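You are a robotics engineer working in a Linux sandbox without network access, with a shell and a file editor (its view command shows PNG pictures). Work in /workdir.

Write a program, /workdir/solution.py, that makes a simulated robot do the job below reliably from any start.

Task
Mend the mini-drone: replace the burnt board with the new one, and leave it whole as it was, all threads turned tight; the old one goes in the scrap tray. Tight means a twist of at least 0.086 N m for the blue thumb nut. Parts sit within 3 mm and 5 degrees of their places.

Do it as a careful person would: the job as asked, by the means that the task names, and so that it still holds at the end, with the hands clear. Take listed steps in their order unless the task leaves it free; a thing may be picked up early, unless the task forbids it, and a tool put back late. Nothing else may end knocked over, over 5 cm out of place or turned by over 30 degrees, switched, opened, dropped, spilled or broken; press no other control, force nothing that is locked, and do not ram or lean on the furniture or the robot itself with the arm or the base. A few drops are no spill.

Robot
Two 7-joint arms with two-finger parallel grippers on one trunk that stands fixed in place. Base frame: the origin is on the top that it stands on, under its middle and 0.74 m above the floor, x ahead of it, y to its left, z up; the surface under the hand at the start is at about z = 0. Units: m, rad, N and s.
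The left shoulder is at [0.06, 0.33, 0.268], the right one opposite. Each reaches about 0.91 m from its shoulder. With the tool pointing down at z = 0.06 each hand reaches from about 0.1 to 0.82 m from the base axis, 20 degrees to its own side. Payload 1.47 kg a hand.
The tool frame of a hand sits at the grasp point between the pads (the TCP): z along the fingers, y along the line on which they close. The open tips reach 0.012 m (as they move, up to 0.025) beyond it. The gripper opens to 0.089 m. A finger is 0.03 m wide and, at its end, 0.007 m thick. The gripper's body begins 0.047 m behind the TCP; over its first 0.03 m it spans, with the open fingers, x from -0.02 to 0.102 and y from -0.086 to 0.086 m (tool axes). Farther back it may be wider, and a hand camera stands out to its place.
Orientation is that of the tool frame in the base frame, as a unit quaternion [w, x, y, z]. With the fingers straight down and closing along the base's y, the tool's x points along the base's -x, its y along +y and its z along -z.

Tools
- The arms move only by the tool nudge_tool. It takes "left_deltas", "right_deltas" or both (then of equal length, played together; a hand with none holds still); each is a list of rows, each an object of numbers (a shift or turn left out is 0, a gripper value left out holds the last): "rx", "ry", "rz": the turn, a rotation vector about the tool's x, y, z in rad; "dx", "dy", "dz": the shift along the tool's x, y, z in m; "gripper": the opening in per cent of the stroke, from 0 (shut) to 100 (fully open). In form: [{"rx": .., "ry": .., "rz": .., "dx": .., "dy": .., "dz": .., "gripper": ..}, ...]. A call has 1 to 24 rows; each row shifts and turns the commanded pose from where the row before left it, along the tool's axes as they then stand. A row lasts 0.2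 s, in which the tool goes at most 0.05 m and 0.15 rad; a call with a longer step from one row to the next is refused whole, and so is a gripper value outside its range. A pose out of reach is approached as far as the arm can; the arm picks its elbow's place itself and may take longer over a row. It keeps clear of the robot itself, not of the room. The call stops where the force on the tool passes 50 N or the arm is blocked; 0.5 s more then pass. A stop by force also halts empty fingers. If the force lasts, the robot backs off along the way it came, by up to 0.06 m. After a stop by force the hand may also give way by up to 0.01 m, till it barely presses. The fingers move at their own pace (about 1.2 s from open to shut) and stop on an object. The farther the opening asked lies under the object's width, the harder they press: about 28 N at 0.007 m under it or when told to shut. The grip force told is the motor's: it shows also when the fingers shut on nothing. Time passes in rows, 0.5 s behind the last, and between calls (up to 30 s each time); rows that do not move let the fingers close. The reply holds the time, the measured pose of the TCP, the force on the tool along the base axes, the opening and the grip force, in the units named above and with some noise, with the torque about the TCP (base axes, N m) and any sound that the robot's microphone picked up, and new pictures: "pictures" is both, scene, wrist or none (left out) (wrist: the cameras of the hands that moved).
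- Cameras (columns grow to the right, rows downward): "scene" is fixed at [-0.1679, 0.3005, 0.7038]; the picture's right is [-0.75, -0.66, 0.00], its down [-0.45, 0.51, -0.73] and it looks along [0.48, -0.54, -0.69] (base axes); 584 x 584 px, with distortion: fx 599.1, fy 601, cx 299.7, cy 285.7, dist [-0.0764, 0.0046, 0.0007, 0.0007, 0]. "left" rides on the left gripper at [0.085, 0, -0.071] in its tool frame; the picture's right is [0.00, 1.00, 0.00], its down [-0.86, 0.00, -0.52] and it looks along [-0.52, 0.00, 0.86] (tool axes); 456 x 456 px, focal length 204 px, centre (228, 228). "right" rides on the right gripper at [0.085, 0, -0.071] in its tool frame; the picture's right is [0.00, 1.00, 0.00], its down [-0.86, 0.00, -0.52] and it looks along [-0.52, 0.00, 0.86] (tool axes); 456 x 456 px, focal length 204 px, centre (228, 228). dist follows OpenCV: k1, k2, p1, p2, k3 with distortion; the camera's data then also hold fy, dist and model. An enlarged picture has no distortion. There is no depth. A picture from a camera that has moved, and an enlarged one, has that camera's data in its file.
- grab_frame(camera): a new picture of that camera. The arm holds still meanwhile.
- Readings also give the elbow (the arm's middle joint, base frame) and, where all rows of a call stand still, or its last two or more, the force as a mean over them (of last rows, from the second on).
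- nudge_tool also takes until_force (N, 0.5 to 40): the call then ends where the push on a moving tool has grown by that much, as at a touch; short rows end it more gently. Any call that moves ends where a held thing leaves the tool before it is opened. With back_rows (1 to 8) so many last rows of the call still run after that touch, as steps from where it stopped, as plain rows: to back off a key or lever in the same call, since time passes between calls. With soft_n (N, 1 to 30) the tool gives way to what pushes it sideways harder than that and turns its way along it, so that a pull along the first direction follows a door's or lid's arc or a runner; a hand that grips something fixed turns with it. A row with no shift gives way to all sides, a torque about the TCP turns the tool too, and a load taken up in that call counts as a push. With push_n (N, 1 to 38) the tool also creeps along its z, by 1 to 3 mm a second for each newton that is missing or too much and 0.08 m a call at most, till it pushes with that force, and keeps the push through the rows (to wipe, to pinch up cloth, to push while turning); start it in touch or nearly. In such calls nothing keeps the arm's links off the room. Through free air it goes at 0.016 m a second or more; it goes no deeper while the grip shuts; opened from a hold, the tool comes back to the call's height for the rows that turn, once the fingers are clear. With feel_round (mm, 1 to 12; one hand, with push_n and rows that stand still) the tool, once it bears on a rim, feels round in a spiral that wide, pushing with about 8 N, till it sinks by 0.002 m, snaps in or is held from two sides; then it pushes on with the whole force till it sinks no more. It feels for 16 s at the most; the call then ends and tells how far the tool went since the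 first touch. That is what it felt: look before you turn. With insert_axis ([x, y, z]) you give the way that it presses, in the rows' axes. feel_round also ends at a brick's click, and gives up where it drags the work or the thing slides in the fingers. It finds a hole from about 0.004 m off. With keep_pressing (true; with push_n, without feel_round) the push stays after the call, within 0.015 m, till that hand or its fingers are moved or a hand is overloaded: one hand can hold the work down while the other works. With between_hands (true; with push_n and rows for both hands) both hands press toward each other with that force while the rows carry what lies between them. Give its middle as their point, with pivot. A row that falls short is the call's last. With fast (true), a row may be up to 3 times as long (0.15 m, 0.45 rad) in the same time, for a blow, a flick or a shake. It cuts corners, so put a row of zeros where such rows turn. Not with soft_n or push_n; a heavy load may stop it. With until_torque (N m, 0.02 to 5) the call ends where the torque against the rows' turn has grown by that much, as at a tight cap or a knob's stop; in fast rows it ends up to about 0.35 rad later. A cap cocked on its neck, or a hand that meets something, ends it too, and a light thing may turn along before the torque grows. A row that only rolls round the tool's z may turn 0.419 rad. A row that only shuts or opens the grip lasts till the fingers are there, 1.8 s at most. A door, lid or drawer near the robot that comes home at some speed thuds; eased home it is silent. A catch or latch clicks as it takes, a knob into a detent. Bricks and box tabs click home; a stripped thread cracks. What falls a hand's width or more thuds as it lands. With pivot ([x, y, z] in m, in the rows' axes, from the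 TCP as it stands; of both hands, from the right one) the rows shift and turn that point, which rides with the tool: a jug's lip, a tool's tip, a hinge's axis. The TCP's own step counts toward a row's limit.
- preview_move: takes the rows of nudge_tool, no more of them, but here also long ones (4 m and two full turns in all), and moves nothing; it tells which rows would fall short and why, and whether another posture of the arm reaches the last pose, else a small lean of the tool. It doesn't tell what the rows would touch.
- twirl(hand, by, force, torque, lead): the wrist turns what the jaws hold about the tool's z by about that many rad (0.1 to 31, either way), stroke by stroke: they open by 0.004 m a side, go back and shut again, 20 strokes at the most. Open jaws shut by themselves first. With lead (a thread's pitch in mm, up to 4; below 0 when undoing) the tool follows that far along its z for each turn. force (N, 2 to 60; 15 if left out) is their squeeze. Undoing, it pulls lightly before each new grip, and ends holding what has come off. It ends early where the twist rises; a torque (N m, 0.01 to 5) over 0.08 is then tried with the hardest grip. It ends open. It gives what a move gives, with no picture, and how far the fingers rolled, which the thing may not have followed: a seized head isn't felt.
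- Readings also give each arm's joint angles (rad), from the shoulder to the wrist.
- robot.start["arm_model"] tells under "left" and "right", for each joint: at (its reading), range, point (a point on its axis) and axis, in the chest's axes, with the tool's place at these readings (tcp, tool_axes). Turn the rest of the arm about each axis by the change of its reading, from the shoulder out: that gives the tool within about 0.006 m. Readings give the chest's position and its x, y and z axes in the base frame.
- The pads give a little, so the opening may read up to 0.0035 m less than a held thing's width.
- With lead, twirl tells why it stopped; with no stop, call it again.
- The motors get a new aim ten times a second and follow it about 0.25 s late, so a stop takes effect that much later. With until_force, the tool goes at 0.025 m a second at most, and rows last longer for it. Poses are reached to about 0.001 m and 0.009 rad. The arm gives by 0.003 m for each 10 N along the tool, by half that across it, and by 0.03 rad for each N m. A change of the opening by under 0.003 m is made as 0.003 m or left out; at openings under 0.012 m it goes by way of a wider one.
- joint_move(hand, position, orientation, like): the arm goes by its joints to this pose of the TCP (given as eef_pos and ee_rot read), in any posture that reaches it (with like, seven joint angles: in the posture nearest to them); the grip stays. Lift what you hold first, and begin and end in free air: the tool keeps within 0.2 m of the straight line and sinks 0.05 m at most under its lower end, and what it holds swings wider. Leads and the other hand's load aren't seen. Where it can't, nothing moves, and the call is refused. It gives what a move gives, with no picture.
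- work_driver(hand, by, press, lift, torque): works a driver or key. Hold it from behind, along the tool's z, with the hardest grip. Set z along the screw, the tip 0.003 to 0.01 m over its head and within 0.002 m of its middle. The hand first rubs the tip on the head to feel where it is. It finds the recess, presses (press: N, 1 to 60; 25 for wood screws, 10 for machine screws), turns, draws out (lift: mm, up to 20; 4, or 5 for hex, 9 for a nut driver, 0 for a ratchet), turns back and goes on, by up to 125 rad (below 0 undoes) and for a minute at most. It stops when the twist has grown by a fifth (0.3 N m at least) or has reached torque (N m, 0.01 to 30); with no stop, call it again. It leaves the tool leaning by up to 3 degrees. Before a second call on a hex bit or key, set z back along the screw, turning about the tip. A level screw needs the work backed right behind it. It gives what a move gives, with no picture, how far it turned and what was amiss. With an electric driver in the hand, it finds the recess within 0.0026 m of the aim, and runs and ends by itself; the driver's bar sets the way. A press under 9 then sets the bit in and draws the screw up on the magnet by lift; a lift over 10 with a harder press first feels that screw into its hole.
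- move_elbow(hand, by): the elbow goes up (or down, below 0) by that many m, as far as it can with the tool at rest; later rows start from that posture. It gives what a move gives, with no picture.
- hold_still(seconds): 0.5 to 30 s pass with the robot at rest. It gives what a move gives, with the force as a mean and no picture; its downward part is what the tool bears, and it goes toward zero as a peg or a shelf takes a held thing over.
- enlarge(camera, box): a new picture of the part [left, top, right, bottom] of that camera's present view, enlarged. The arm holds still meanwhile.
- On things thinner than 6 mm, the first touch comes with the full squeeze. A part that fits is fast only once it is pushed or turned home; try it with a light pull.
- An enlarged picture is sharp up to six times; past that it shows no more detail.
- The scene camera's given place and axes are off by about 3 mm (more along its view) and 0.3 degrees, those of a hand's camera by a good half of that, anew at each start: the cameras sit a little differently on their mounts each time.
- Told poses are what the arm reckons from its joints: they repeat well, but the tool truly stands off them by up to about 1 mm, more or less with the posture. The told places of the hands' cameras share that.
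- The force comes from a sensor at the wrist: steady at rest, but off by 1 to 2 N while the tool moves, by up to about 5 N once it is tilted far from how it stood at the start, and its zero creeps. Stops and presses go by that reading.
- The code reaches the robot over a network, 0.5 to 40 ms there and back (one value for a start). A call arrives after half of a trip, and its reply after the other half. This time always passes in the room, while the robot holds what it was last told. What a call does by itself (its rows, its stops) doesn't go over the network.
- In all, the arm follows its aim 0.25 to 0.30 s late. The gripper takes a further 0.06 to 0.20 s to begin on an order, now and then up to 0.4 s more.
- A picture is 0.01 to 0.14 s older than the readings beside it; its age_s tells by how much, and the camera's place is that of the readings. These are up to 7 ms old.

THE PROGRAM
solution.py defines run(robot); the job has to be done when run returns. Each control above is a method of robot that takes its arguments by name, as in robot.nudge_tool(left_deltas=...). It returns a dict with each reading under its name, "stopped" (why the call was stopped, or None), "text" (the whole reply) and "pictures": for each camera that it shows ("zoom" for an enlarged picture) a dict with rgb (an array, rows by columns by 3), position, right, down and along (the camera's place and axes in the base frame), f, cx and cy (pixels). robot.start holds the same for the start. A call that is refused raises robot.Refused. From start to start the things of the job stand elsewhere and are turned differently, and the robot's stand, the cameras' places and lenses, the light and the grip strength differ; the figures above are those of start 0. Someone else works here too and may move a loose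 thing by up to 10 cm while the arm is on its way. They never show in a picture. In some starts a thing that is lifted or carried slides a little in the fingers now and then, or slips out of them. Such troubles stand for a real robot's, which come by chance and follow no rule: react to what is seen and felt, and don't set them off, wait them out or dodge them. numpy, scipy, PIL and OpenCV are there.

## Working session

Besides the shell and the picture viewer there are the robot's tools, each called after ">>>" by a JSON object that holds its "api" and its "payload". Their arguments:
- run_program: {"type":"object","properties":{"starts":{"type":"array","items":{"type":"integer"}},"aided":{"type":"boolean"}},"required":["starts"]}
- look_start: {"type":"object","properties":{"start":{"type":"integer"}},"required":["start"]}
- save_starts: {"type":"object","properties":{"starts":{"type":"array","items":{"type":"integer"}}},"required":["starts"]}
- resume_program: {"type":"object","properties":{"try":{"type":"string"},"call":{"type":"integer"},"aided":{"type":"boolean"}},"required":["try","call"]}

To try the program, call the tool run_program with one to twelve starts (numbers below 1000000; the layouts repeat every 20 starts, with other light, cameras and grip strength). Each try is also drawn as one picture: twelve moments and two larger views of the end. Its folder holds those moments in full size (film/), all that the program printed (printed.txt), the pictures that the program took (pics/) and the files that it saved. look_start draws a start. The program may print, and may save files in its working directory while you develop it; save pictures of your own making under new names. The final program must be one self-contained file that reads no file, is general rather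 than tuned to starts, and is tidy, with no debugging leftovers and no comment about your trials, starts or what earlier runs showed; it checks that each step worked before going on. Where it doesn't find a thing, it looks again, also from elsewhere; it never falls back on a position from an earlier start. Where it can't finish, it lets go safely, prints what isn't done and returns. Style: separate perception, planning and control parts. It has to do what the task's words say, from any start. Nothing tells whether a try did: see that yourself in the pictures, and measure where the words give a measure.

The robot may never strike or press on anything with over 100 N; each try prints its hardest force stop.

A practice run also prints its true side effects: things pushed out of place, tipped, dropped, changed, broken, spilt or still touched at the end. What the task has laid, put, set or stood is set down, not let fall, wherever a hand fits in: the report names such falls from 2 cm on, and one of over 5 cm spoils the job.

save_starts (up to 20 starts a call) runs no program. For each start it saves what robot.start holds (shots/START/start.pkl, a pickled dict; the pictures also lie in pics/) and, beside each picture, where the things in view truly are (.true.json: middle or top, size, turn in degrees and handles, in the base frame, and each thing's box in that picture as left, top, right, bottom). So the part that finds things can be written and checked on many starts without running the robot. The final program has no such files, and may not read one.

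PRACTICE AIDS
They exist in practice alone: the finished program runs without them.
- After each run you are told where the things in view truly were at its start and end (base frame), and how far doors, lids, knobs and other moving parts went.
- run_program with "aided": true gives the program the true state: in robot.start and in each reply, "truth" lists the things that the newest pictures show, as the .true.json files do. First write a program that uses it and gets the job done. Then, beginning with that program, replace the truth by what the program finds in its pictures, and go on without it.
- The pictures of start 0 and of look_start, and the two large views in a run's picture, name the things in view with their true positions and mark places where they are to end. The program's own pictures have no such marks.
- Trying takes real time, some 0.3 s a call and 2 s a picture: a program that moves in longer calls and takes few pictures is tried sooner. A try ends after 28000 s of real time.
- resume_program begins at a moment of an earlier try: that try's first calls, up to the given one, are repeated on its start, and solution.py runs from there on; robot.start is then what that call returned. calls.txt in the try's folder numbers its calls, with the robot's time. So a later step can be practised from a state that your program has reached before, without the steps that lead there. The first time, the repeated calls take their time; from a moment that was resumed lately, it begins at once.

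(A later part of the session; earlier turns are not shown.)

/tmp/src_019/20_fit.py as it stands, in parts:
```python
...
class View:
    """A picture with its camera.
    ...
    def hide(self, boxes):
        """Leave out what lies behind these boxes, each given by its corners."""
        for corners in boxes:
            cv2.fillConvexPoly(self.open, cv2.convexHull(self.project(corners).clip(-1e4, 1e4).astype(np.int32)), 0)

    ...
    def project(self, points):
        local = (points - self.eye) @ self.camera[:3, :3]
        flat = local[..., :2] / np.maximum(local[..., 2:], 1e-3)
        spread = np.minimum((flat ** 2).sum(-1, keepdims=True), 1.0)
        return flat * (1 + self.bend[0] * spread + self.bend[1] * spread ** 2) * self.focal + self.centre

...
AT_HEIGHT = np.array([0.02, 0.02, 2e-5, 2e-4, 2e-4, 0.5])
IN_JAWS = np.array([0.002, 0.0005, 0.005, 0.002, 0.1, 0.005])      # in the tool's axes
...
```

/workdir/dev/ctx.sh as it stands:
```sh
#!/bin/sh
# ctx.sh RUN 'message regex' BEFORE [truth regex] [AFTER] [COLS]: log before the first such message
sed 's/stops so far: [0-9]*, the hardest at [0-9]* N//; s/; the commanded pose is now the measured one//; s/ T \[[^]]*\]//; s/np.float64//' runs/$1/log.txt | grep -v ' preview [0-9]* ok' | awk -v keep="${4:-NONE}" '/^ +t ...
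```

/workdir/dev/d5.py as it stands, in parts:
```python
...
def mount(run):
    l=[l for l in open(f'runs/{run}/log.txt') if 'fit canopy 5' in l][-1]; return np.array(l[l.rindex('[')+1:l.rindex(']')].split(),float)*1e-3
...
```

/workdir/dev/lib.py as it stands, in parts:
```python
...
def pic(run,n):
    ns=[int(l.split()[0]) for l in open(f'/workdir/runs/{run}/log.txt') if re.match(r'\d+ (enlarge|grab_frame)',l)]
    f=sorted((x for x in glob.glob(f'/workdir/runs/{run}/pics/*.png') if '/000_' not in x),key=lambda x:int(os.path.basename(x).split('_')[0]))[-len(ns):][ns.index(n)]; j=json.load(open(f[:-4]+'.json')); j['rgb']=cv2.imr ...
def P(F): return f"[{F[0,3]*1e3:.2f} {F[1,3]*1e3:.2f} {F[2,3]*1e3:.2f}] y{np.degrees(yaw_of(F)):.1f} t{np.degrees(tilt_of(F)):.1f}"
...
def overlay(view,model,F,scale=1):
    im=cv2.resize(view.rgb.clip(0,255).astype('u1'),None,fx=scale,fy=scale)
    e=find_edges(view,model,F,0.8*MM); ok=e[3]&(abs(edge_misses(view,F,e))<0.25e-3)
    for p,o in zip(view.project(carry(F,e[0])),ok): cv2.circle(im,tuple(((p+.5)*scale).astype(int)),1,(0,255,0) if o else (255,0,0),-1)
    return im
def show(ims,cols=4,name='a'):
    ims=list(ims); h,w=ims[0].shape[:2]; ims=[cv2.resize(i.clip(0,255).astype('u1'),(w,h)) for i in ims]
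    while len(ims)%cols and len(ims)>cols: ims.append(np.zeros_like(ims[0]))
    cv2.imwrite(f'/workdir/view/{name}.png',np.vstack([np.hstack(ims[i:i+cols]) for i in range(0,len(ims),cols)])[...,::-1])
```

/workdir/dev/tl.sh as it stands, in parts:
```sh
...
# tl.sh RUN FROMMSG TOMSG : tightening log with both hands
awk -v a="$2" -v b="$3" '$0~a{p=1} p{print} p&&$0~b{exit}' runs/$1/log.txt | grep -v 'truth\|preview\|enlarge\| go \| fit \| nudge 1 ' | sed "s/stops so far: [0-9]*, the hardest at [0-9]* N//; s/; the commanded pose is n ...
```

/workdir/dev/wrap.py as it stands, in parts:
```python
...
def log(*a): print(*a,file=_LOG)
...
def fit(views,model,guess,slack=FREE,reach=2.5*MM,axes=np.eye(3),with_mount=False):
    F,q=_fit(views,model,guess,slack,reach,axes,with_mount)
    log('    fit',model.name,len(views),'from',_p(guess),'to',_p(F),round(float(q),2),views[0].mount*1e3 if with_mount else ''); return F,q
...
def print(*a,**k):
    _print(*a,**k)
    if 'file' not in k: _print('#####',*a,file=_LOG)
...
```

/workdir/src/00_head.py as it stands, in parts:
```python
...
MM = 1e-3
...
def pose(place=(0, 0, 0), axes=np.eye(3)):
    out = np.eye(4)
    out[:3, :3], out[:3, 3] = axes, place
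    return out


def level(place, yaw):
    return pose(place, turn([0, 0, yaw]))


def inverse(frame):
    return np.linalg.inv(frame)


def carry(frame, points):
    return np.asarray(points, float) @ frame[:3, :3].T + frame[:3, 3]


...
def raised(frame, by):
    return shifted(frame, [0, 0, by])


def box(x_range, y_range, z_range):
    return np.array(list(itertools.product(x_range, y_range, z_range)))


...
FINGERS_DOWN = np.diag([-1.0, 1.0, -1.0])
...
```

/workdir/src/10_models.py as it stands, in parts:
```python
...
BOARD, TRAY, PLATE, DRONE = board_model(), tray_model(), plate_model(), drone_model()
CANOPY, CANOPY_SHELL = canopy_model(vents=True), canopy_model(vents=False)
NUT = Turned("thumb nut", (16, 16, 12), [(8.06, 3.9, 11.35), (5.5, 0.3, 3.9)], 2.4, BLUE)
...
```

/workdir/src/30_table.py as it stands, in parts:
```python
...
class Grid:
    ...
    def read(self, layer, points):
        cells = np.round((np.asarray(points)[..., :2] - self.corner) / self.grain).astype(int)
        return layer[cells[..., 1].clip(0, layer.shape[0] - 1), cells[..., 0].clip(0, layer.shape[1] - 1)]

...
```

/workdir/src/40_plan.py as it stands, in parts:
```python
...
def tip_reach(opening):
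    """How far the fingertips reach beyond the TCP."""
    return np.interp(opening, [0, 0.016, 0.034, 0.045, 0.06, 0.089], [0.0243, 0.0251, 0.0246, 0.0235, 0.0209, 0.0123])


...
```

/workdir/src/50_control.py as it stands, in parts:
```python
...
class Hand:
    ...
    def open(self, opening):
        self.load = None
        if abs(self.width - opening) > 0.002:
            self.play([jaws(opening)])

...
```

View /workdir/view/a.png

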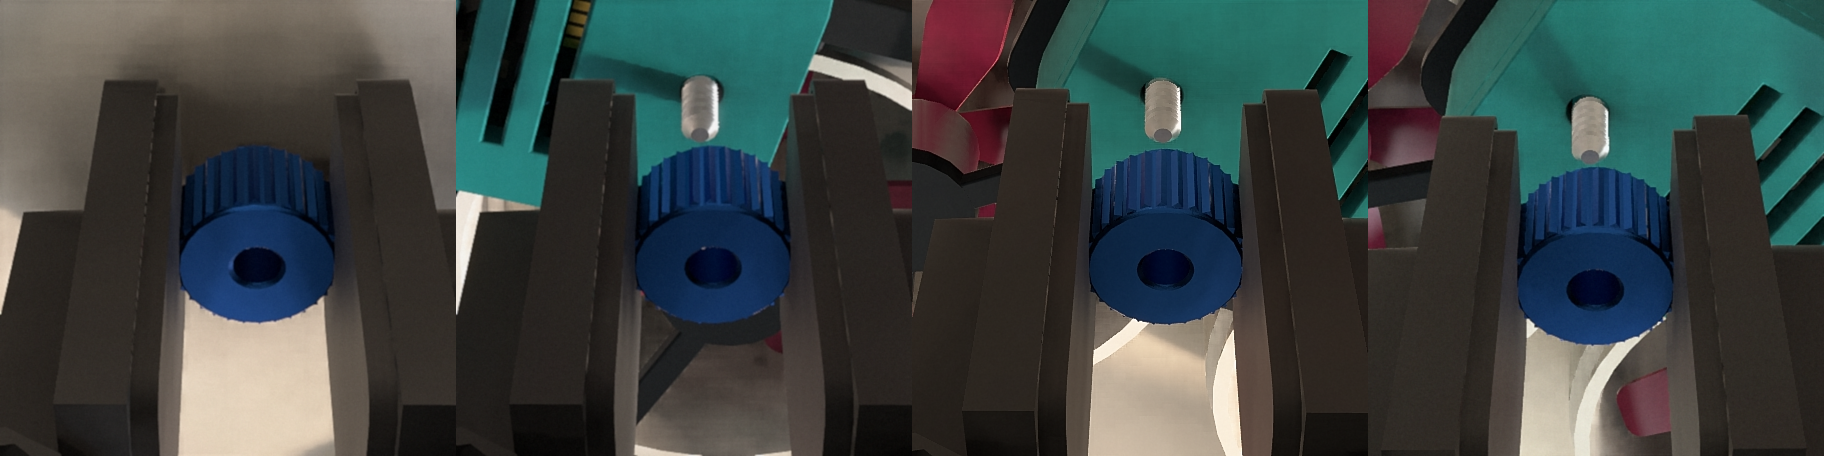

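```bash
cd /workdir; cat > dev/d9.py <<'EOF'
exec(open('dev/d5.py').read().split("if __name__")[0])
def grips(run,name):
    L=open(f'runs/{run}/log.txt').read().split('\n'); out=[]
    for i,l in enumerate(L):
        if l.strip().startswith('check_grip') and f'fit {name}' in L[i-1] and 'enlarge' in L[i-4]:
            g=re.search(r'from \[(.*?)\] y(\S+) t(\S+)',L[i-3]); out.append((int(L[i-4].split()[0]),level(np.array(g.group(1).split(),float)*1e-3,np.radians(float(g.group(2))))))
    return out
if __name__=='__main__':
    ims=[]
    for run,k in (('025_start23',6),('025_start23',8),('025_start25',-2),('025_start31',-2)):
        n,G=grips(run,'thumb')[k]; v=View(pic(run,n),mount(run))
        F,q=fit([v],NUT,G,AT_HEIGHT*[1,1,100,1,1,1]); print(n,P(G),P(F),q)
        ims.append(overlay(v,NUT,F,3)[350:1150,300:1100])
    show(ims,2)
EOF
python dev/d9.py
```

```text
283 [303.40 36.00 43.80] y134.3 t0.0 [304.02 35.64 44.58] y115.3 t0.0 0.5555555555555556
303 [303.10 34.50 40.70] y135.3 t0.0 [303.43 34.44 40.99] y132.4 t0.0 0.4875
529 [367.10 -121.80 40.20] y136.6 t0.0 [367.26 -121.91 40.22] y137.0 t0.0 0.4146341463414634
367 [272.10 35.40 39.90] y140.5 t0.0 [272.40 35.26 40.09] y142.2 t0.0 0.46987951807228917
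```

View /workdir/view/a.png

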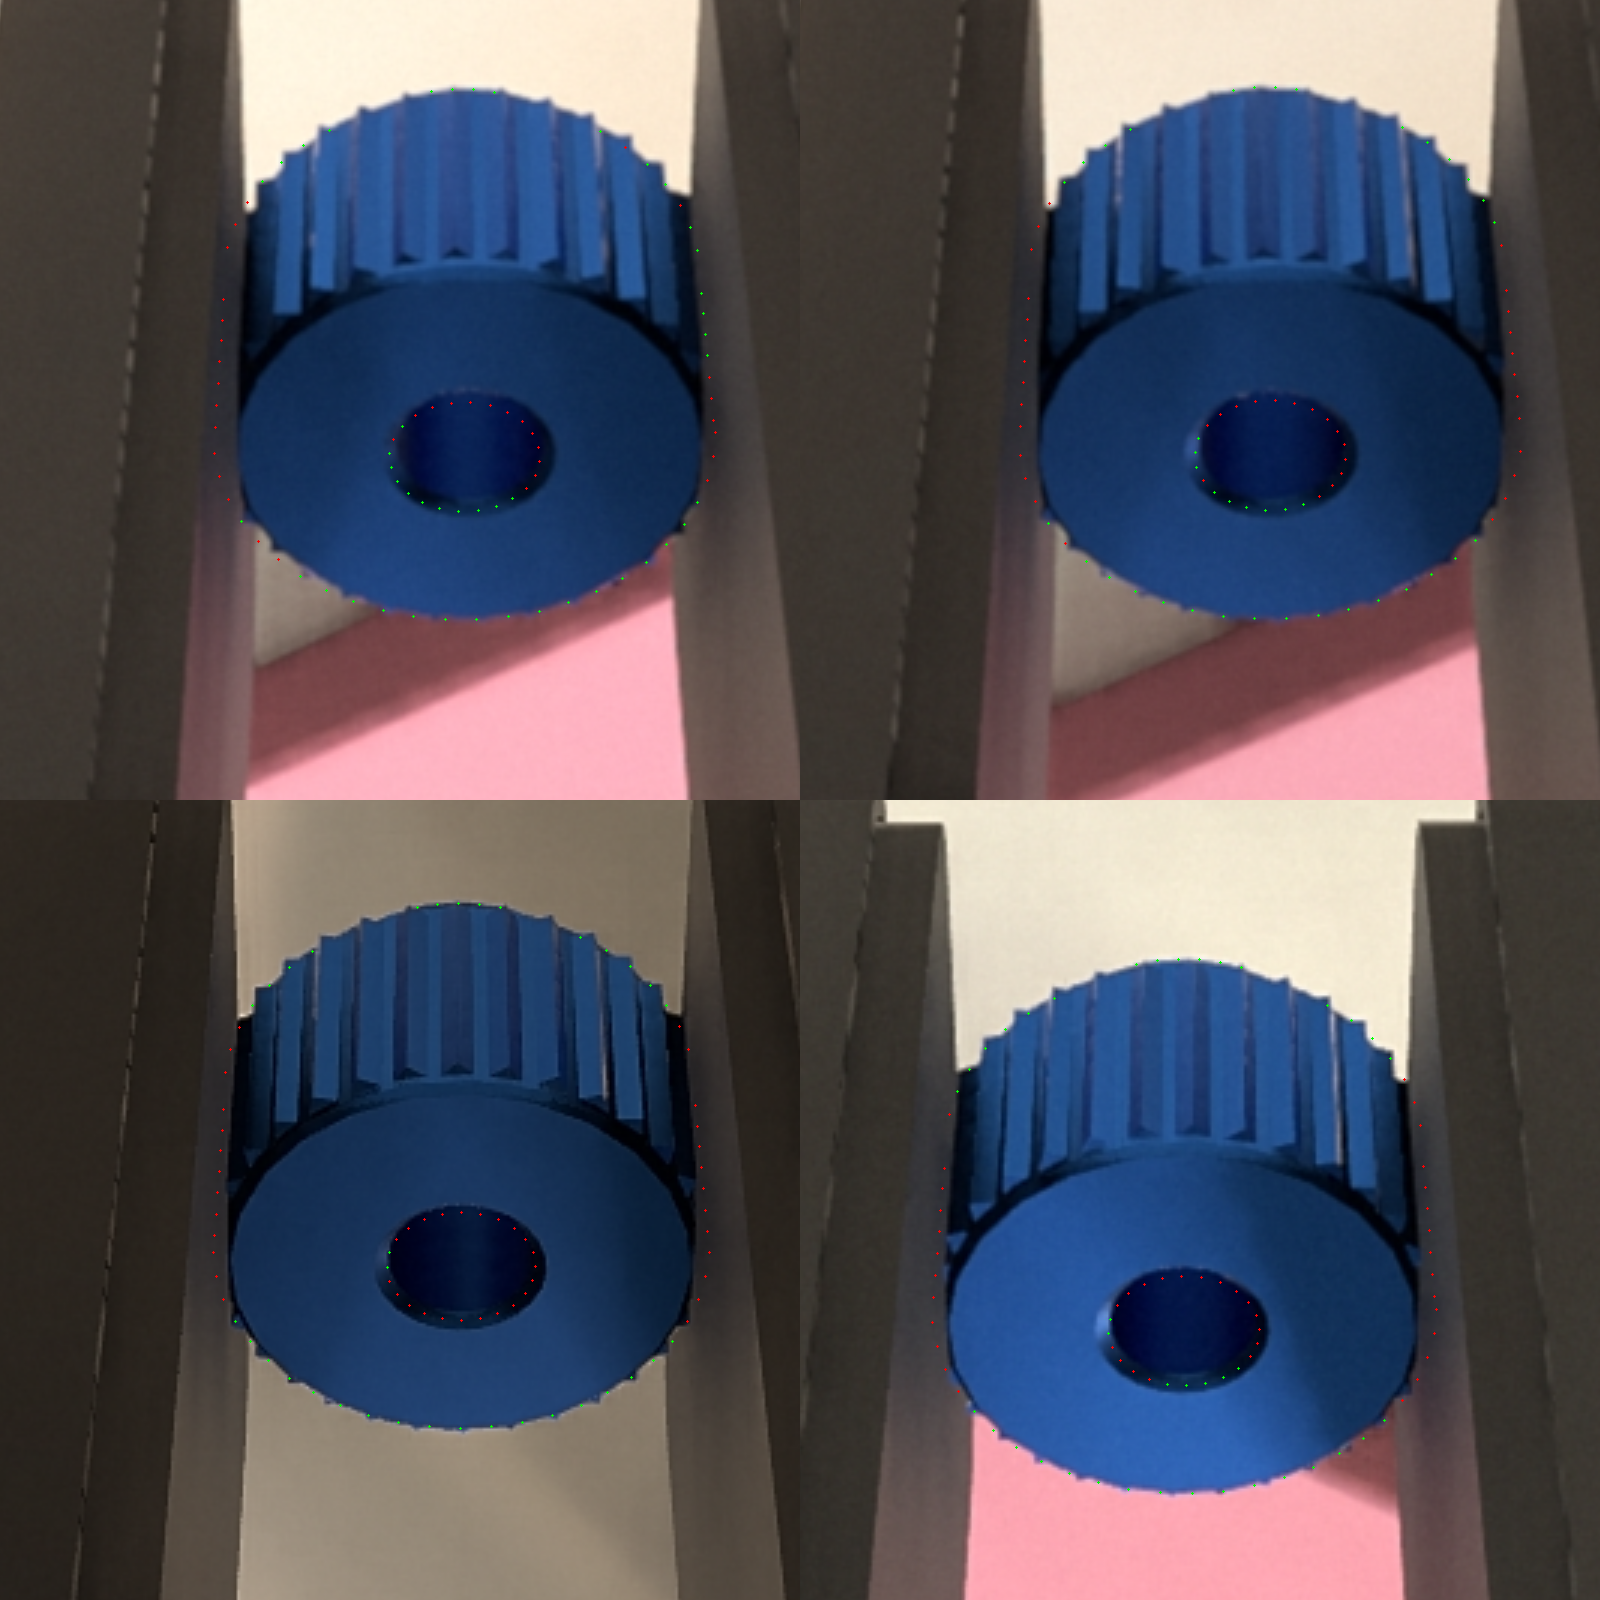

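```bash
cd /workdir; cat > dev/d10.py <<'EOF'
exec(open('dev/d9.py').read().split("if __name__=='__main__':\n    ims=[]\n    for run,k")[0])
j=json.load(open('start0/pics/000_left.json')); j['rgb']=np.zeros((8,8,3)); LP=inverse(pose([0.4627,-0.0097,0.3131],FINGERS_DOWN))@View(j).told
def width(run,n):
    w=None
    for l in open(f'runs/{run}/log.txt'):
        m=re.match(r'(\d+) .* w (\S+) F',l)
        if m and int(m.group(1))<n: w=float(m.group(2))
    return w
def fingers(T,w,margin):
    inner,tip=w/2-margin,tip_reach(w)
    return [carry(T,box((-0.016,0.016),(s*inner,s*(inner+sp)),h)) for s in(1,-1) for sp,h in((0.012,(-0.02,tip)),(0.045,(-0.05,-0.01)))]
if __name__=='__main__':
  for run in sys.argv[1:]:
    for name,model in(('thumb',NUT),('board',BOARD),('canopy',CANOPY)):
        res=[]
        for n,G in grips(run,name):
            v=View(pic(run,n),mount(run)); T=v.told@inverse(LP); r=[]
            for margin in (None,0,0.0007):
                v.open[:]=1
                if margin is not None: v.hide(fingers(T,width(run,n),margin))
                r.append(fit([v],model,G,IN_JAWS,4*MM,T[:3,:3])[1])
            r.append(fit([v],model,raised(G,-0.012),IN_JAWS,4*MM,T[:3,:3])[1])
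            res.append(r)
        res=np.array(res); print(run,name,len(res),'min',res.min(0),'med',np.median(res,0),'max',res.max(0))
EOF
python dev/d10.py 025_start23 025_start25 025_start31 025_start30 025_start22 025_start29
```

```text
025_start23 thumb 22 min [0.41 0.47 0.51 0.  ] med [0.51 0.66 0.71 0.  ] max [0.57 0.74 0.79 0.17]
025_start23 board 5 min [0.57 0.63 0.63 0.07] med [0.74 0.82 0.83 0.1 ] max [0.78 0.86 0.86 0.12]
025_start23 canopy 5 min [0.89 0.96 0.95 0.36] med [0.94 0.98 0.98 0.41] max [0.98 1.   1.   0.42]
025_start25 thumb 31 min [0.35 0.51 0.49 0.  ] med [0.45 0.67 0.7  0.  ] max [0.58 0.75 0.84 0.19]
025_start25 board 7 min [0.55 0.61 0.61 0.07] med [0.67 0.75 0.75 0.1 ] max [0.7  0.78 0.78 0.1 ]
025_start25 canopy 5 min [0.5  0.48 0.46 0.15] med [0.9  0.95 0.95 0.37] max [0.9  0.99 0.99 0.4 ]
025_start31 thumb 15 min [0.4  0.64 0.6  0.  ] med [0.51 0.71 0.72 0.09] max [0.65 0.79 0.76 0.23]
025_start31 board 5 min [0.17 0.18 0.16 0.09] med [0.54 0.59 0.59 0.1 ] max [0.64 0.71 0.71 0.15]
025_start31 canopy 5 min [0.88 0.95 0.95 0.39] med [0.92 0.97 0.97 0.41] max [0.93 0.98 0.98 0.41]
025_start30 thumb 10 min [0.49 0.68 0.7  0.  ] med [0.51 0.7  0.72 0.09] max [0.57 0.8  0.77 0.15]
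025_start30 board 5 min [0.55 0.61 0.61 0.06] med [0.72 0.81 0.81 0.09] max [0.8  0.89 0.9  0.1 ]
025_start30 canopy 5 min [0.87 0.94 0.93 0.39] med [0.9  0.95 0.95 0.4 ] max [0.92 0.99 0.99 0.41]
025_start22 thumb 11 min [0.37 0.5  0.65 0.  ] med [0.53 0.71 0.73 0.11] max [0.57 0.77 0.8  0.2 ]
025_start22 board 5 min [0.5  0.55 0.55 0.08] med [0.74 0.83 0.82 0.11] max [0.76 0.84 0.84 0.12]
025_start22 canopy 5 min [0.81 0.82 0.82 0.4 ] med [0.89 0.95 0.95 0.41] max [0.92 0.99 0.99 0.42]
025_start29 thumb 13 min [0.41 0.52 0.58 0.  ] med [0.52 0.65 0.7  0.  ] max [0.6  0.75 0.85 0.2 ]
025_start29 board 8 min [0.13 0.16 0.16 0.08] med [0.63 0.71 0.71 0.1 ] max [0.75 0.84 0.83 0.13]
025_start29 canopy 5 min [0.79 0.82 0.83 0.31] med [0.85 0.91 0.91 0.39] max [0.9  0.95 0.96 0.39]
```

```bash
cd /workdir; for x in "27 missed" "29 missed" "31 met.something" "25 fingers.missed"; do set -- $x; echo "=== $1"; dev/ctx.sh 025_start$1 "$2" 400 NONE 60 175 | grep -v "    fit\| go \[" | awk -v pat="$2" '{a[NR]=$0} $0~pat && !k {k=NR} END{for(i=k-8;i<=k+1;i++) print a[i]}'; dev/ctx.sh 025_start$1 "$2" 14 NONE 60 175 | grep "    fit" | awk '$NF>0.6' | head -6; done
```

```text
=== 27
300 nudge 7   t=470.6 [0.4097, -0.0899, 0.1152] q7 -0.014 w 0.0257 F [-0.32, -0.42, -0.48] 
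301 enlarge {'camera': 'left', 'box': [190, 168, 266, 244]}
303 nudge 19   t=475.5 [0.4087, -0.0905, 0.0822] q7 -1.445 E [0.273, 0.283, 0.4701] w 0.0257 F [-0.36, -0.54, -0.48] 
304 enlarge {'camera': 'left', 'box': [189, 185, 265, 261]}
305 nudge 6   t=477.3 [0.4076, -0.0902, 0.0414] q7 -1.408 w 0.0257 F [-0.3, -0.52, -0.41] 
306 nudge 10  {'until_force': 3.0} t=479.9 [0.4079, -0.0903, 0.0272] q7 -1.396 w 0.0257 F [-0.6, -0.1, -0.3] 
    held_as [-0.2228  0.     27.1996] 0.1
307 nudge 1 [0]  t=481.0 [0.4079, -0.0903, 0.0271] q7 -1.396 w 0.0 F [-0.63, -0.12, -0.29] 
##### put on the second nut: the fingers missed the second nut
308 nudge 1 [9]  t=482.2 [0.4079, -0.0903, 0.0271] q7 -1.396 w 0.0081 F [-0.62, -0.14, -0.32] 
    fit thumb nut 1 from [408.4 -90.7 0.0] y154.6 t0.0 to [408.1 -90.3 -0.0] y154.6 t0.0 0.93 
    fit thumb nut 2 from [425.5 -34.6 2.0] y180.0 t0.0 to [425.8 -34.5 -0.5] y-150.1 t0.0 0.73 
    fit thumb nut 2 from [425.5 -34.6 14.0] y180.0 t180.0 to [426.2 -34.5 15.5] y-143.1 t180.0 0.64 
=== 29
324 nudge 7   t=497.8 [0.357, -0.1849, 0.1166] q7 -0.274 w 0.0255 F [-0.4, -0.51, 0.18] 
325 enlarge {'camera': 'left', 'box': [189, 168, 265, 244]}
327 nudge 8   t=500.6 [0.3566, -0.1853, 0.0827] q7 -0.567 w 0.0255 F [-0.21, -0.54, -0.33] 
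328 enlarge {'camera': 'left', 'box': [190, 185, 266, 261]}
329 nudge 7   t=502.6 [0.3568, -0.1855, 0.041] q7 -0.56 w 0.0255 F [-0.23, -0.69, 0.17] 
330 nudge 10  {'until_force': 3.0} t=505.2 [0.3572, -0.1856, 0.0268] q7 -0.557 w 0.0255 F [-0.2, -0.6, 0.4] 
    held_as [ 0.0075  0.     26.7971] -0.1
331 nudge 1 [0]  t=506.3 [0.3572, -0.1856, 0.0268] q7 -0.557 w 0.0 F [-0.2, -0.53, 0.31] 
##### put on the second nut: the fingers missed the second nut
332 nudge 1 [9]  t=507.5 [0.3572, -0.1856, 0.0268] q7 -0.557 w 0.0081 F [-0.21, -0.54, 0.3] 
    fit thumb nut 1 from [356.6 -185.0 0.0] y84.4 t0.0 to [356.5 -185.5 -0.0] y84.4 t0.0 0.92 
    fit thumb nut 2 from [298.4 -139.0 2.0] y180.0 t0.0 to [299.0 -138.8 0.1] y174.0 t0.0 0.69 
=== 31
240 nudge 7   t=395.9 [0.3158, 0.0454, 0.1197] q7 -2.372 w 0.0464 F [-0.05, 0.3, 0.0] 
241 enlarge {'camera': 'left', 'box': [159, 137, 296, 274]}
243 nudge 1 [65]  t=397.4 [0.3157, 0.0454, 0.1197] q7 -2.372 w 0.0583 F [0.3, 0.22, 0.03] 
244 nudge 24   t=402.7 [0.315, 0.0454, 0.0845] q7 0.232 E [0.0879, 0.2978, 0.5631] w 0.0583 F [0.52, 0.1, -0.37] 
245 nudge 2   t=403.7 [0.3151, 0.0455, 0.0846] q7 0.23 w 0.0583 F [0.25, 0.26, -0.06] 
246 enlarge {'camera': 'left', 'box': [159, 154, 294, 289]}
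247 nudge 7   t=405.7 [0.3155, 0.0458, 0.0474] q7 0.223 w 0.0583 F [0.28, 0.12, -0.3] 
248 nudge 12  {'until_force': 3.0} t=407.6 [0.3158, 0.0451, 0.0407] q7 0.225 w 0.0583 F [0.3, 0.2, -0.1] stopped in row 7 (left hand): the force on the tool changed by as much
##### put on the canopy: the fingers met something by the canopy
249 nudge 1 [74]  t=408.5 [0.3157, 0.0451, 0.0406] q7 0.225 w 0.0665 F [0.3, 0.27, -0.05] 
    fit canopy 2 from [314.8 45.7 6.0] y143.5 t16.2 to [315.4 45.7 0.4] y145.2 t1.6 0.66 
    fit canopy 1 from [315.4 45.7 0.0] y145.2 t0.0 to [315.6 45.4 -0.0] y144.5 t0.0 0.79 
    fit canopy 2 from [375.0 83.9 2.0] y155.8 t0.0 to [375.1 84.4 -0.1] y155.5 t0.8 0.76 
    fit canopy 1 from [375.1 84.4 0.0] y155.5 t0.0 to [375.0 84.3 -0.0] y155.7 t0.0 0.88 
    fit canopy 1 from [375.2 84.7 -0.3] y155.5 t0.2 to [374.7 84.9 -0.7] y155.5 t0.2 0.92 
    fit canopy 1 from [374.7 85.0 39.6] y155.5 t0.2 to [374.6 85.0 39.6] y155.6 t0.3 0.91 
=== 25
216 nudge 1 [52]  t=351.0 [0.4586, -0.1688, 0.1165] q7 0.937 w 0.0456 F [0.51, -0.41, -0.1] 
217 nudge 24   t=356.4 [0.4585, -0.1688, 0.0807] q7 -1.735 E [0.2621, 0.191, 0.4369] w 0.0456 F [0.4, -0.2, -0.1] 
218 nudge 3   t=357.5 [0.4587, -0.1688, 0.0811] q7 -1.735 w 0.0456 F [0.34, -0.2, -0.03] 
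219 enlarge {'camera': 'left', 'box': [189, 186, 266, 263]}
220 nudge 7   t=359.5 [0.4586, -0.1697, 0.0375] q7 -1.719 w 0.0456 F [0.41, -0.53, -0.11] 
221 nudge 8  {'until_force': 3.0} t=361.6 [0.4591, -0.1691, 0.0259] q7 -1.716 w 0.0456 F [0.4, -0.2, 0.0] 
    held_as [ 0.6338 -0.     25.9009] 0.1
222 nudge 1 [0]  t=363.2 [0.4588, -0.1694, 0.0259] q7 -1.716 w 0.0 F [0.48, -0.47, 0.04] 
##### put on the new board: the fingers missed the new board
223 nudge 1 [9]  t=364.3 [0.4588, -0.1694, 0.0259] q7 -1.716 w 0.0079 F [0.52, -0.56, 0.07] 
    fit board 1 from [459.4 -168.7 2.0] y-170.0 t0.0 to [458.9 -168.8 2.0] y-165.7 t0.0 0.92 
    fit board 2 from [458.9 -168.8 2.0] y-165.7 t0.0 to [458.5 -169.0 -0.0] y-165.8 t0.1 0.87 
    fit board 1 from [458.5 -169.0 0.0] y-165.8 t0.0 to [458.5 -169.3 0.0] y-165.7 t0.0 0.9 
    fit board 1 from [456.1 -117.1 2.0] y-170.0 t0.0 to [455.4 -116.9 2.0] y-165.7 t0.0 0.94 
    fit board 2 from [455.4 -116.9 2.0] y-165.7 t0.0 to [455.1 -117.0 0.3] y-165.7 t0.1 0.68 
    fit board 2 from [456.2 -116.9 8.0] y-165.7 t0.0 to [455.1 -117.0 0.3] y-165.7 t0.1 0.67 
```

```bash
cd /workdir; sed 's/stops so far: [0-9]*, the hardest at [0-9]* N//; s/; the commanded pose is now the measured one//; s/ T \[[^]]*\]//; s/np.float64//' runs/025_start24/log.txt | awk '/done: scrap/{p=1} /done: put on the new/{exit} p' | awk '/    fit/{ if($NF>0.42) print; next} /preview [0-9]* ok/{next} / go \[/{next} {print}' | grep -v "nudge" | cut -c1-170 | head -120
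```

```text
##### done: scrap the burnt board
200 move_ 0  {'hand': 'left', 'by': 0.2} t=332.4 [0.2543, -0.2909, 0.1418] q7 1.927 [1.4, 0.7, -0.2, 1.3, 0.1, 1.2, 1.9] E [0.111, 0.1041, 0.4549] w 0.0464 F [-0.1, -0.3,
203 grab_frame {'camera': 'left'}
205 grab_frame {'camera': 'left'}
    survey ('[186.0 -146.0 33.0] y-172.5 t0.0', '[175.5 -352.9 12.0] y86.6 t0.0', '[121.5 46.7 8.0] y180.0 t0.0')
    candidates [[267.0, 216.0, 2.0], [268.0, 158.0, 2.0]]
208 enlarge {'camera': 'left', 'box': [176, 86, 278, 188]}
210 enlarge {'camera': 'left', 'box': [185, 163, 271, 249]}
213 enlarge {'camera': 'left', 'box': [176, 87, 278, 189]}
215 enlarge {'camera': 'left', 'box': [184, 163, 270, 249]}
217 grab_frame {'camera': 'left'}
219 grab_frame {'camera': 'left'}
221 grab_frame {'camera': 'left'}
    survey ('[187.5 -144.5 33.0] y-172.5 t0.0', '[175.5 -352.9 12.0] y86.6 t0.0', '[121.5 46.7 8.0] y180.0 t0.0')
    candidates [[268.0, 216.0, 2.0], [269.0, 157.0, 2.0], [249.0, 186.0, 2.0], [249.0, 249.0, 2.0]]
224 enlarge {'camera': 'left', 'box': [175, 89, 277, 191]}
226 enlarge {'camera': 'left', 'box': [183, 164, 269, 250]}
229 enlarge {'camera': 'left', 'box': [176, 89, 278, 191]}
231 enlarge {'camera': 'left', 'box': [183, 163, 269, 249]}
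234 enlarge {'camera': 'left', 'box': [175, 89, 277, 191]}
236 enlarge {'camera': 'left', 'box': [183, 162, 269, 248]}
239 enlarge {'camera': 'left', 'box': [175, 87, 277, 189]}
241 enlarge {'camera': 'left', 'box': [183, 163, 269, 249]}
##### put on the new board: the new board isn't in view
244 move_ 0  {'hand': 'left', 'by': 0.2} t=405.1 [0.249, 0.2484, 0.1351] q7 1.396 [0.7, -1.0, -0.3, 3.0, -0.3, 1.1, 1.4] E [-0.1001, 0.4709, 0.4759] w 0.0887 F [0.0, -0.4
246 grab_frame {'camera': 'left'}
248 grab_frame {'camera': 'left'}
    survey ('[186.0 -146.0 33.0] y-172.5 t0.0', '[176.0 -353.0 12.0] y86.6 t0.0', '[121.5 47.5 8.0] y0.0 t0.0')
    candidates [[266.0, 215.0, 2.0], [267.0, 157.0, 2.0]]
251 enlarge {'camera': 'left', 'box': [175, 88, 277, 190]}
253 enlarge {'camera': 'left', 'box': [183, 163, 269, 249]}
256 enlarge {'camera': 'left', 'box': [175, 88, 277, 190]}
258 enlarge {'camera': 'left', 'box': [183, 164, 268, 249]}
260 grab_frame {'camera': 'left'}
262 grab_frame {'camera': 'left'}
264 grab_frame {'camera': 'left'}
    survey ('[187.5 -144.5 33.0] y-172.5 t0.0', '[176.0 -353.0 12.0] y86.6 t0.0', '[121.5 47.5 8.0] y0.0 t0.0')
    candidates [[267.0, 215.0, 2.0], [268.0, 156.0, 2.0], [249.0, 186.0, 2.0], [94.0, 32.0, 2.0]]
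267 enlarge {'camera': 'left', 'box': [176, 89, 278, 191]}
269 enlarge {'camera': 'left', 'box': [184, 163, 270, 249]}
272 enlarge {'camera': 'left', 'box': [176, 89, 278, 191]}
274 enlarge {'camera': 'left', 'box': [185, 163, 271, 249]}
277 enlarge {'camera': 'left', 'box': [176, 88, 278, 190]}
279 enlarge {'camera': 'left', 'box': [184, 163, 270, 249]}
282 enlarge {'camera': 'left', 'box': [188, 209, 264, 285]}
284 enlarge {'camera': 'left', 'box': [189, 242, 265, 318]}
##### put on the new board: the new board isn't in view
287 move_ 0  {'hand': 'left', 'by': 0.2} t=478.6 [0.1649, 0.1033, 0.1351] q7 1.004 [3.1, 1.5, -2.1, 2.8, 1.1, 1.6, 1.0] E [-0.2249, 0.2591, 0.319] w 0.0887 F [-0.1, -0.3,
289 joint 0  {'hand': 'left', 'position': [(0.32), np.float64(0.0), 0.33]} t=485.0 [0.3203, -0.0003, 0.3303] q7 -0.007 [0.9, -0.2, 0.0, 2.0, 0.0, 1.4, -0.0] E [0.0539, 0.
291 grab_frame {'camera': 'left'}
293 grab_frame {'camera': 'left'}
    survey ('[186.0 -143.0 33.0] y-172.5 t0.0', '[176.2 -352.9 12.0] y86.4 t0.0', '[122.2 46.0 8.0] y180.0 t0.0')
295 grab_frame {'camera': 'left'}
297 grab_frame {'camera': 'left'}
    survey ('[186.0 -144.5 33.0] y-172.5 t0.0', '[176.3 -352.7 12.0] y86.6 t0.0', '[121.5 46.7 8.0] y180.0 t0.0')
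    candidates [[268.0, 158.0, 2.0], [70.0, 25.0, 2.0]]
300 enlarge {'camera': 'left', 'box': [176, 88, 278, 190]}
302 enlarge {'camera': 'left', 'box': [184, 163, 270, 249]}
305 enlarge {'camera': 'left', 'box': [189, 209, 265, 285]}
307 enlarge {'camera': 'left', 'box': [189, 242, 265, 318]}
    fit board 2 from [68.9 39.8 2.0] y-109.8 t16.2 to [77.2 39.1 9.0] y-105.3 t18.9 0.75 
308 preview 9 fall short: row 7, 8, 9 (row 7: the arm would meet the robot's body; short by 0.004 m and 0.0 rad; no clear posture reaches the last pose from here)
309 preview 8 fall short: row 8 (row 8: the arm would meet the robot's body; short by 0.037 m and 0.0 rad; no clear posture reaches the last pose from here)
310 preview 9 fall short: row 9 (row 9: the arm would meet the robot's body; short by 0.025 m and 0.0 rad; no clear posture reaches the last pose from here; it does
311 preview 6 fall short: row 6 (row 6: the arm would meet the robot's body; short by 0.028 m and 0.0 rad; no clear posture reaches the last pose from here)
312 preview 9 fall short: row 6, 8, 9 (row 6: joint 2, 4 at its end (1 is at the shoulder); short by 0.006 m and 0.07 rad; no clear posture reaches the last pose fr
313 preview 10 fall short: row 10 (row 10: the arm would meet the robot's body; short by 0.028 m and 0.0 rad; no clear posture reaches the last pose from here)
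314 preview 8 fall short: row 8 (row 8: the arm would meet the robot's body; short by 0.028 m and 0.0 rad; no clear posture reaches the last pose from here)
315 preview 6 fall short: row 5, 6 (row 5: the arm would meet the robot's body; short by 0.046 m and 0.0 rad; no clear posture reaches the last pose from here)
316 preview 6 fall short: row 6 (row 6: the arm would meet the robot's body; short by 0.033 m and 0.0 rad; no clear posture reaches the last pose from here)
317 preview 11 fall short: row 9, 10, 11 (row 9: the arm would meet the robot's body; short by 0.005 m and 0.0 rad; no clear posture reaches the last pose from here)
318 preview 11 fall short: row 11 (row 11: the arm would meet the robot's body; short by 0.033 m and 0.0 rad; no clear posture reaches the last pose from here)
319 preview 6 fall short: row 6 (row 6: the arm would meet the robot's body; short by 0.032 m and 0.0 rad; no clear posture reaches the last pose from here)
320 preview 11 fall short: row 11 (row 11: the arm would meet the robot's body; short by 0.032 m and 0.0 rad; no clear posture reaches the last pose from here)
321 preview 6 fall short: row 6 (row 6: the arm would meet the robot's body; short by 0.023 m and 0.0 rad; no clear posture reaches the last pose from here; it does
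322 preview 9 fall short: row 7, 8, 9 (row 7: the arm would meet the robot's body; short by 0.024 m and 0.0 rad; no clear posture reaches the last pose from here)
326 enlarge {'camera': 'left', 'box': [189, 186, 265, 262]}
    fit board 1 from [77.2 39.1 9.0] y-105.3 t18.9 to [78.4 38.6 9.0] y-105.2 t18.9 0.72 
    held_as [ 0.9613 -0.0006 29.407 ] -35.2
330 enlarge {'camera': 'left', 'box': [176, 217, 278, 319]}
    check_grip (inf, array([ 0.9613, -0.0006, 29.407 ]), (-35.2))
332 enlarge {'camera': 'left', 'box': [176, 217, 278, 319]}
    check_grip (inf, array([ 0.9613, -0.0006, 29.407 ]), (-35.2))
336 enlarge {'camera': 'left', 'box': [176, 217, 278, 319]}
    check_grip (inf, array([ 0.9613, -0.0006, 29.407 ]), (-35.2))
    lower 4.21
342 move_ 0  {'hand': 'left', 'by': 0.2} t=549.0 [0.4473, 0.1191, 0.0614] q7 0.307 [0.6, 0.6, -0.3, 1.8, 0.5, 1.4, 0.3] E [0.232, 0.2309, 0.49] w 0.0461 F [-0.4, -0.4, 0.
345 enlarge {'camera': 'left', 'box': [176, 88, 278, 190]}
347 enlarge {'camera': 'left', 'box': [184, 163, 270, 249]}
    fit board 1 from [405.0 108.1 0.0] y-80.0 t0.0 to [406.0 108.4 -0.0] y-75.9 t0.0 0.94 
    fit board 2 from [406.0 108.4 -0.0] y-75.9 t0.0 to [406.1 108.5 0.9] y-76.0 t0.5 0.9 
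350 enlarge {'camera': 'left', 'box': [188, 186, 265, 263]}
    fit board 1 from [406.1 108.5 0.0] y-76.0 t0.0 to [405.9 108.5 0.0] y-75.9 t0.0 0.91 
    held_as [-0.612   0.     26.7986] 0.1
354 enlarge {'camera': 'left', 'box': [174, 217, 280, 323]}
    fit board 1 from [405.6 108.8 0.1] y-76.1 t0.1 to [405.8 108.5 0.2] y-76.0 t0.3 0.72 
    fit board 1 from [405.6 108.8 -3.9] y-76.1 t0.1 to [405.8 108.5 0.2] y-76.0 t0.3 0.72 
    check_grip (0.0, array([-0.612 ,  0.    , 26.7986]), (0.1))
356 enlarge {'camera': 'left', 'box': [173, 217, 279, 323]}
    fit board 1 from [405.7 108.8 39.9] y-76.0 t0.3 to [405.7 108.8 39.9] y-75.9 t0.2 0.73 
    fit board 1 from [405.7 108.8 35.9] y-76.0 t0.3 to [405.7 108.9 39.9] y-75.9 t0.2 0.73 
    check_grip (0.02, array([-0.612 ,  0.    , 26.7986]), (0.1))
359 enlarge {'camera': 'left', 'box': [148, 61, 306, 219]}
    fit plate 1 from [188.8 -145.3 33.0] y-174.0 t0.0 to [189.0 -145.2 33.0] y-175.7 t0.0 0.98 
    fit plate 1 from [189.0 -145.2 33.0] y-175.7 t0.0 to [189.1 -145.2 32.4] y-175.7 t0.0 0.95 
    fit plate 1 from [189.1 -145.2 33.0] y-175.7 t0.0 to [189.0 -145.2 33.0] y-175.7 t0.0 0.98 
361 enlarge {'camera': 'left', 'box': [173, 217, 279, 323]}
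    fit board 1 from [188.3 -144.8 54.8] y-175.7 t0.4 to [188.3 -144.8 54.8] y-175.6 t0.4 0.77 
    fit board 1 from [188.3 -144.8 50.8] y-175.7 t0.4 to [188.3 -144.8 54.8] y-175.6 t0.4 0.77 
    check_grip (0.02, array([-0.612 ,  0.    , 26.7986]), (0.1))
    lower 0.0
368 enlarge {'camera': 'left', 'box': [172, 85, 281, 194]}
370 enlarge {'camera': 'left', 'box': [180, 160, 272, 252]}
    fit board 1 from [188.3 -145.5 33.0] y180.0 t0.0 to [188.2 -145.4 33.0] y-175.7 t0.0 0.85 
    fit board 2 from [188.2 -145.4 33.0] y-175.7 t0.0 to [188.2 -145.3 32.7] y-175.5 t0.4 0.78 
    seat_error [ 0.7735 -0.2699  0.1501]
```

```bash
cd /workdir; cat > dev/d11.py <<'EOF'
exec(open('dev/d5.py').read().split("if __name__")[0])
run='025_start24'
ims=[]
for n in (203,205,217,219,221,282,284,305,307,326,330):
    v=View(pic(run,n),mount(run)); im=v.rgb.copy(); p=v.project(np.array([.074,.039,.011]))
    if n<230: cv2.circle(im,tuple(p.astype(int).tolist()),25,(255,255,0),1)
    ims.append(im)
ims.append(cv2.imread(glob.glob(f'runs/{run}/pics/000_scene.png')[0])[...,::-1] if glob.glob(f'runs/{run}/pics/000_scene.png') else ims[0])
show(ims,4)
EOF
python dev/d11.py
```

```text
(no output)
```

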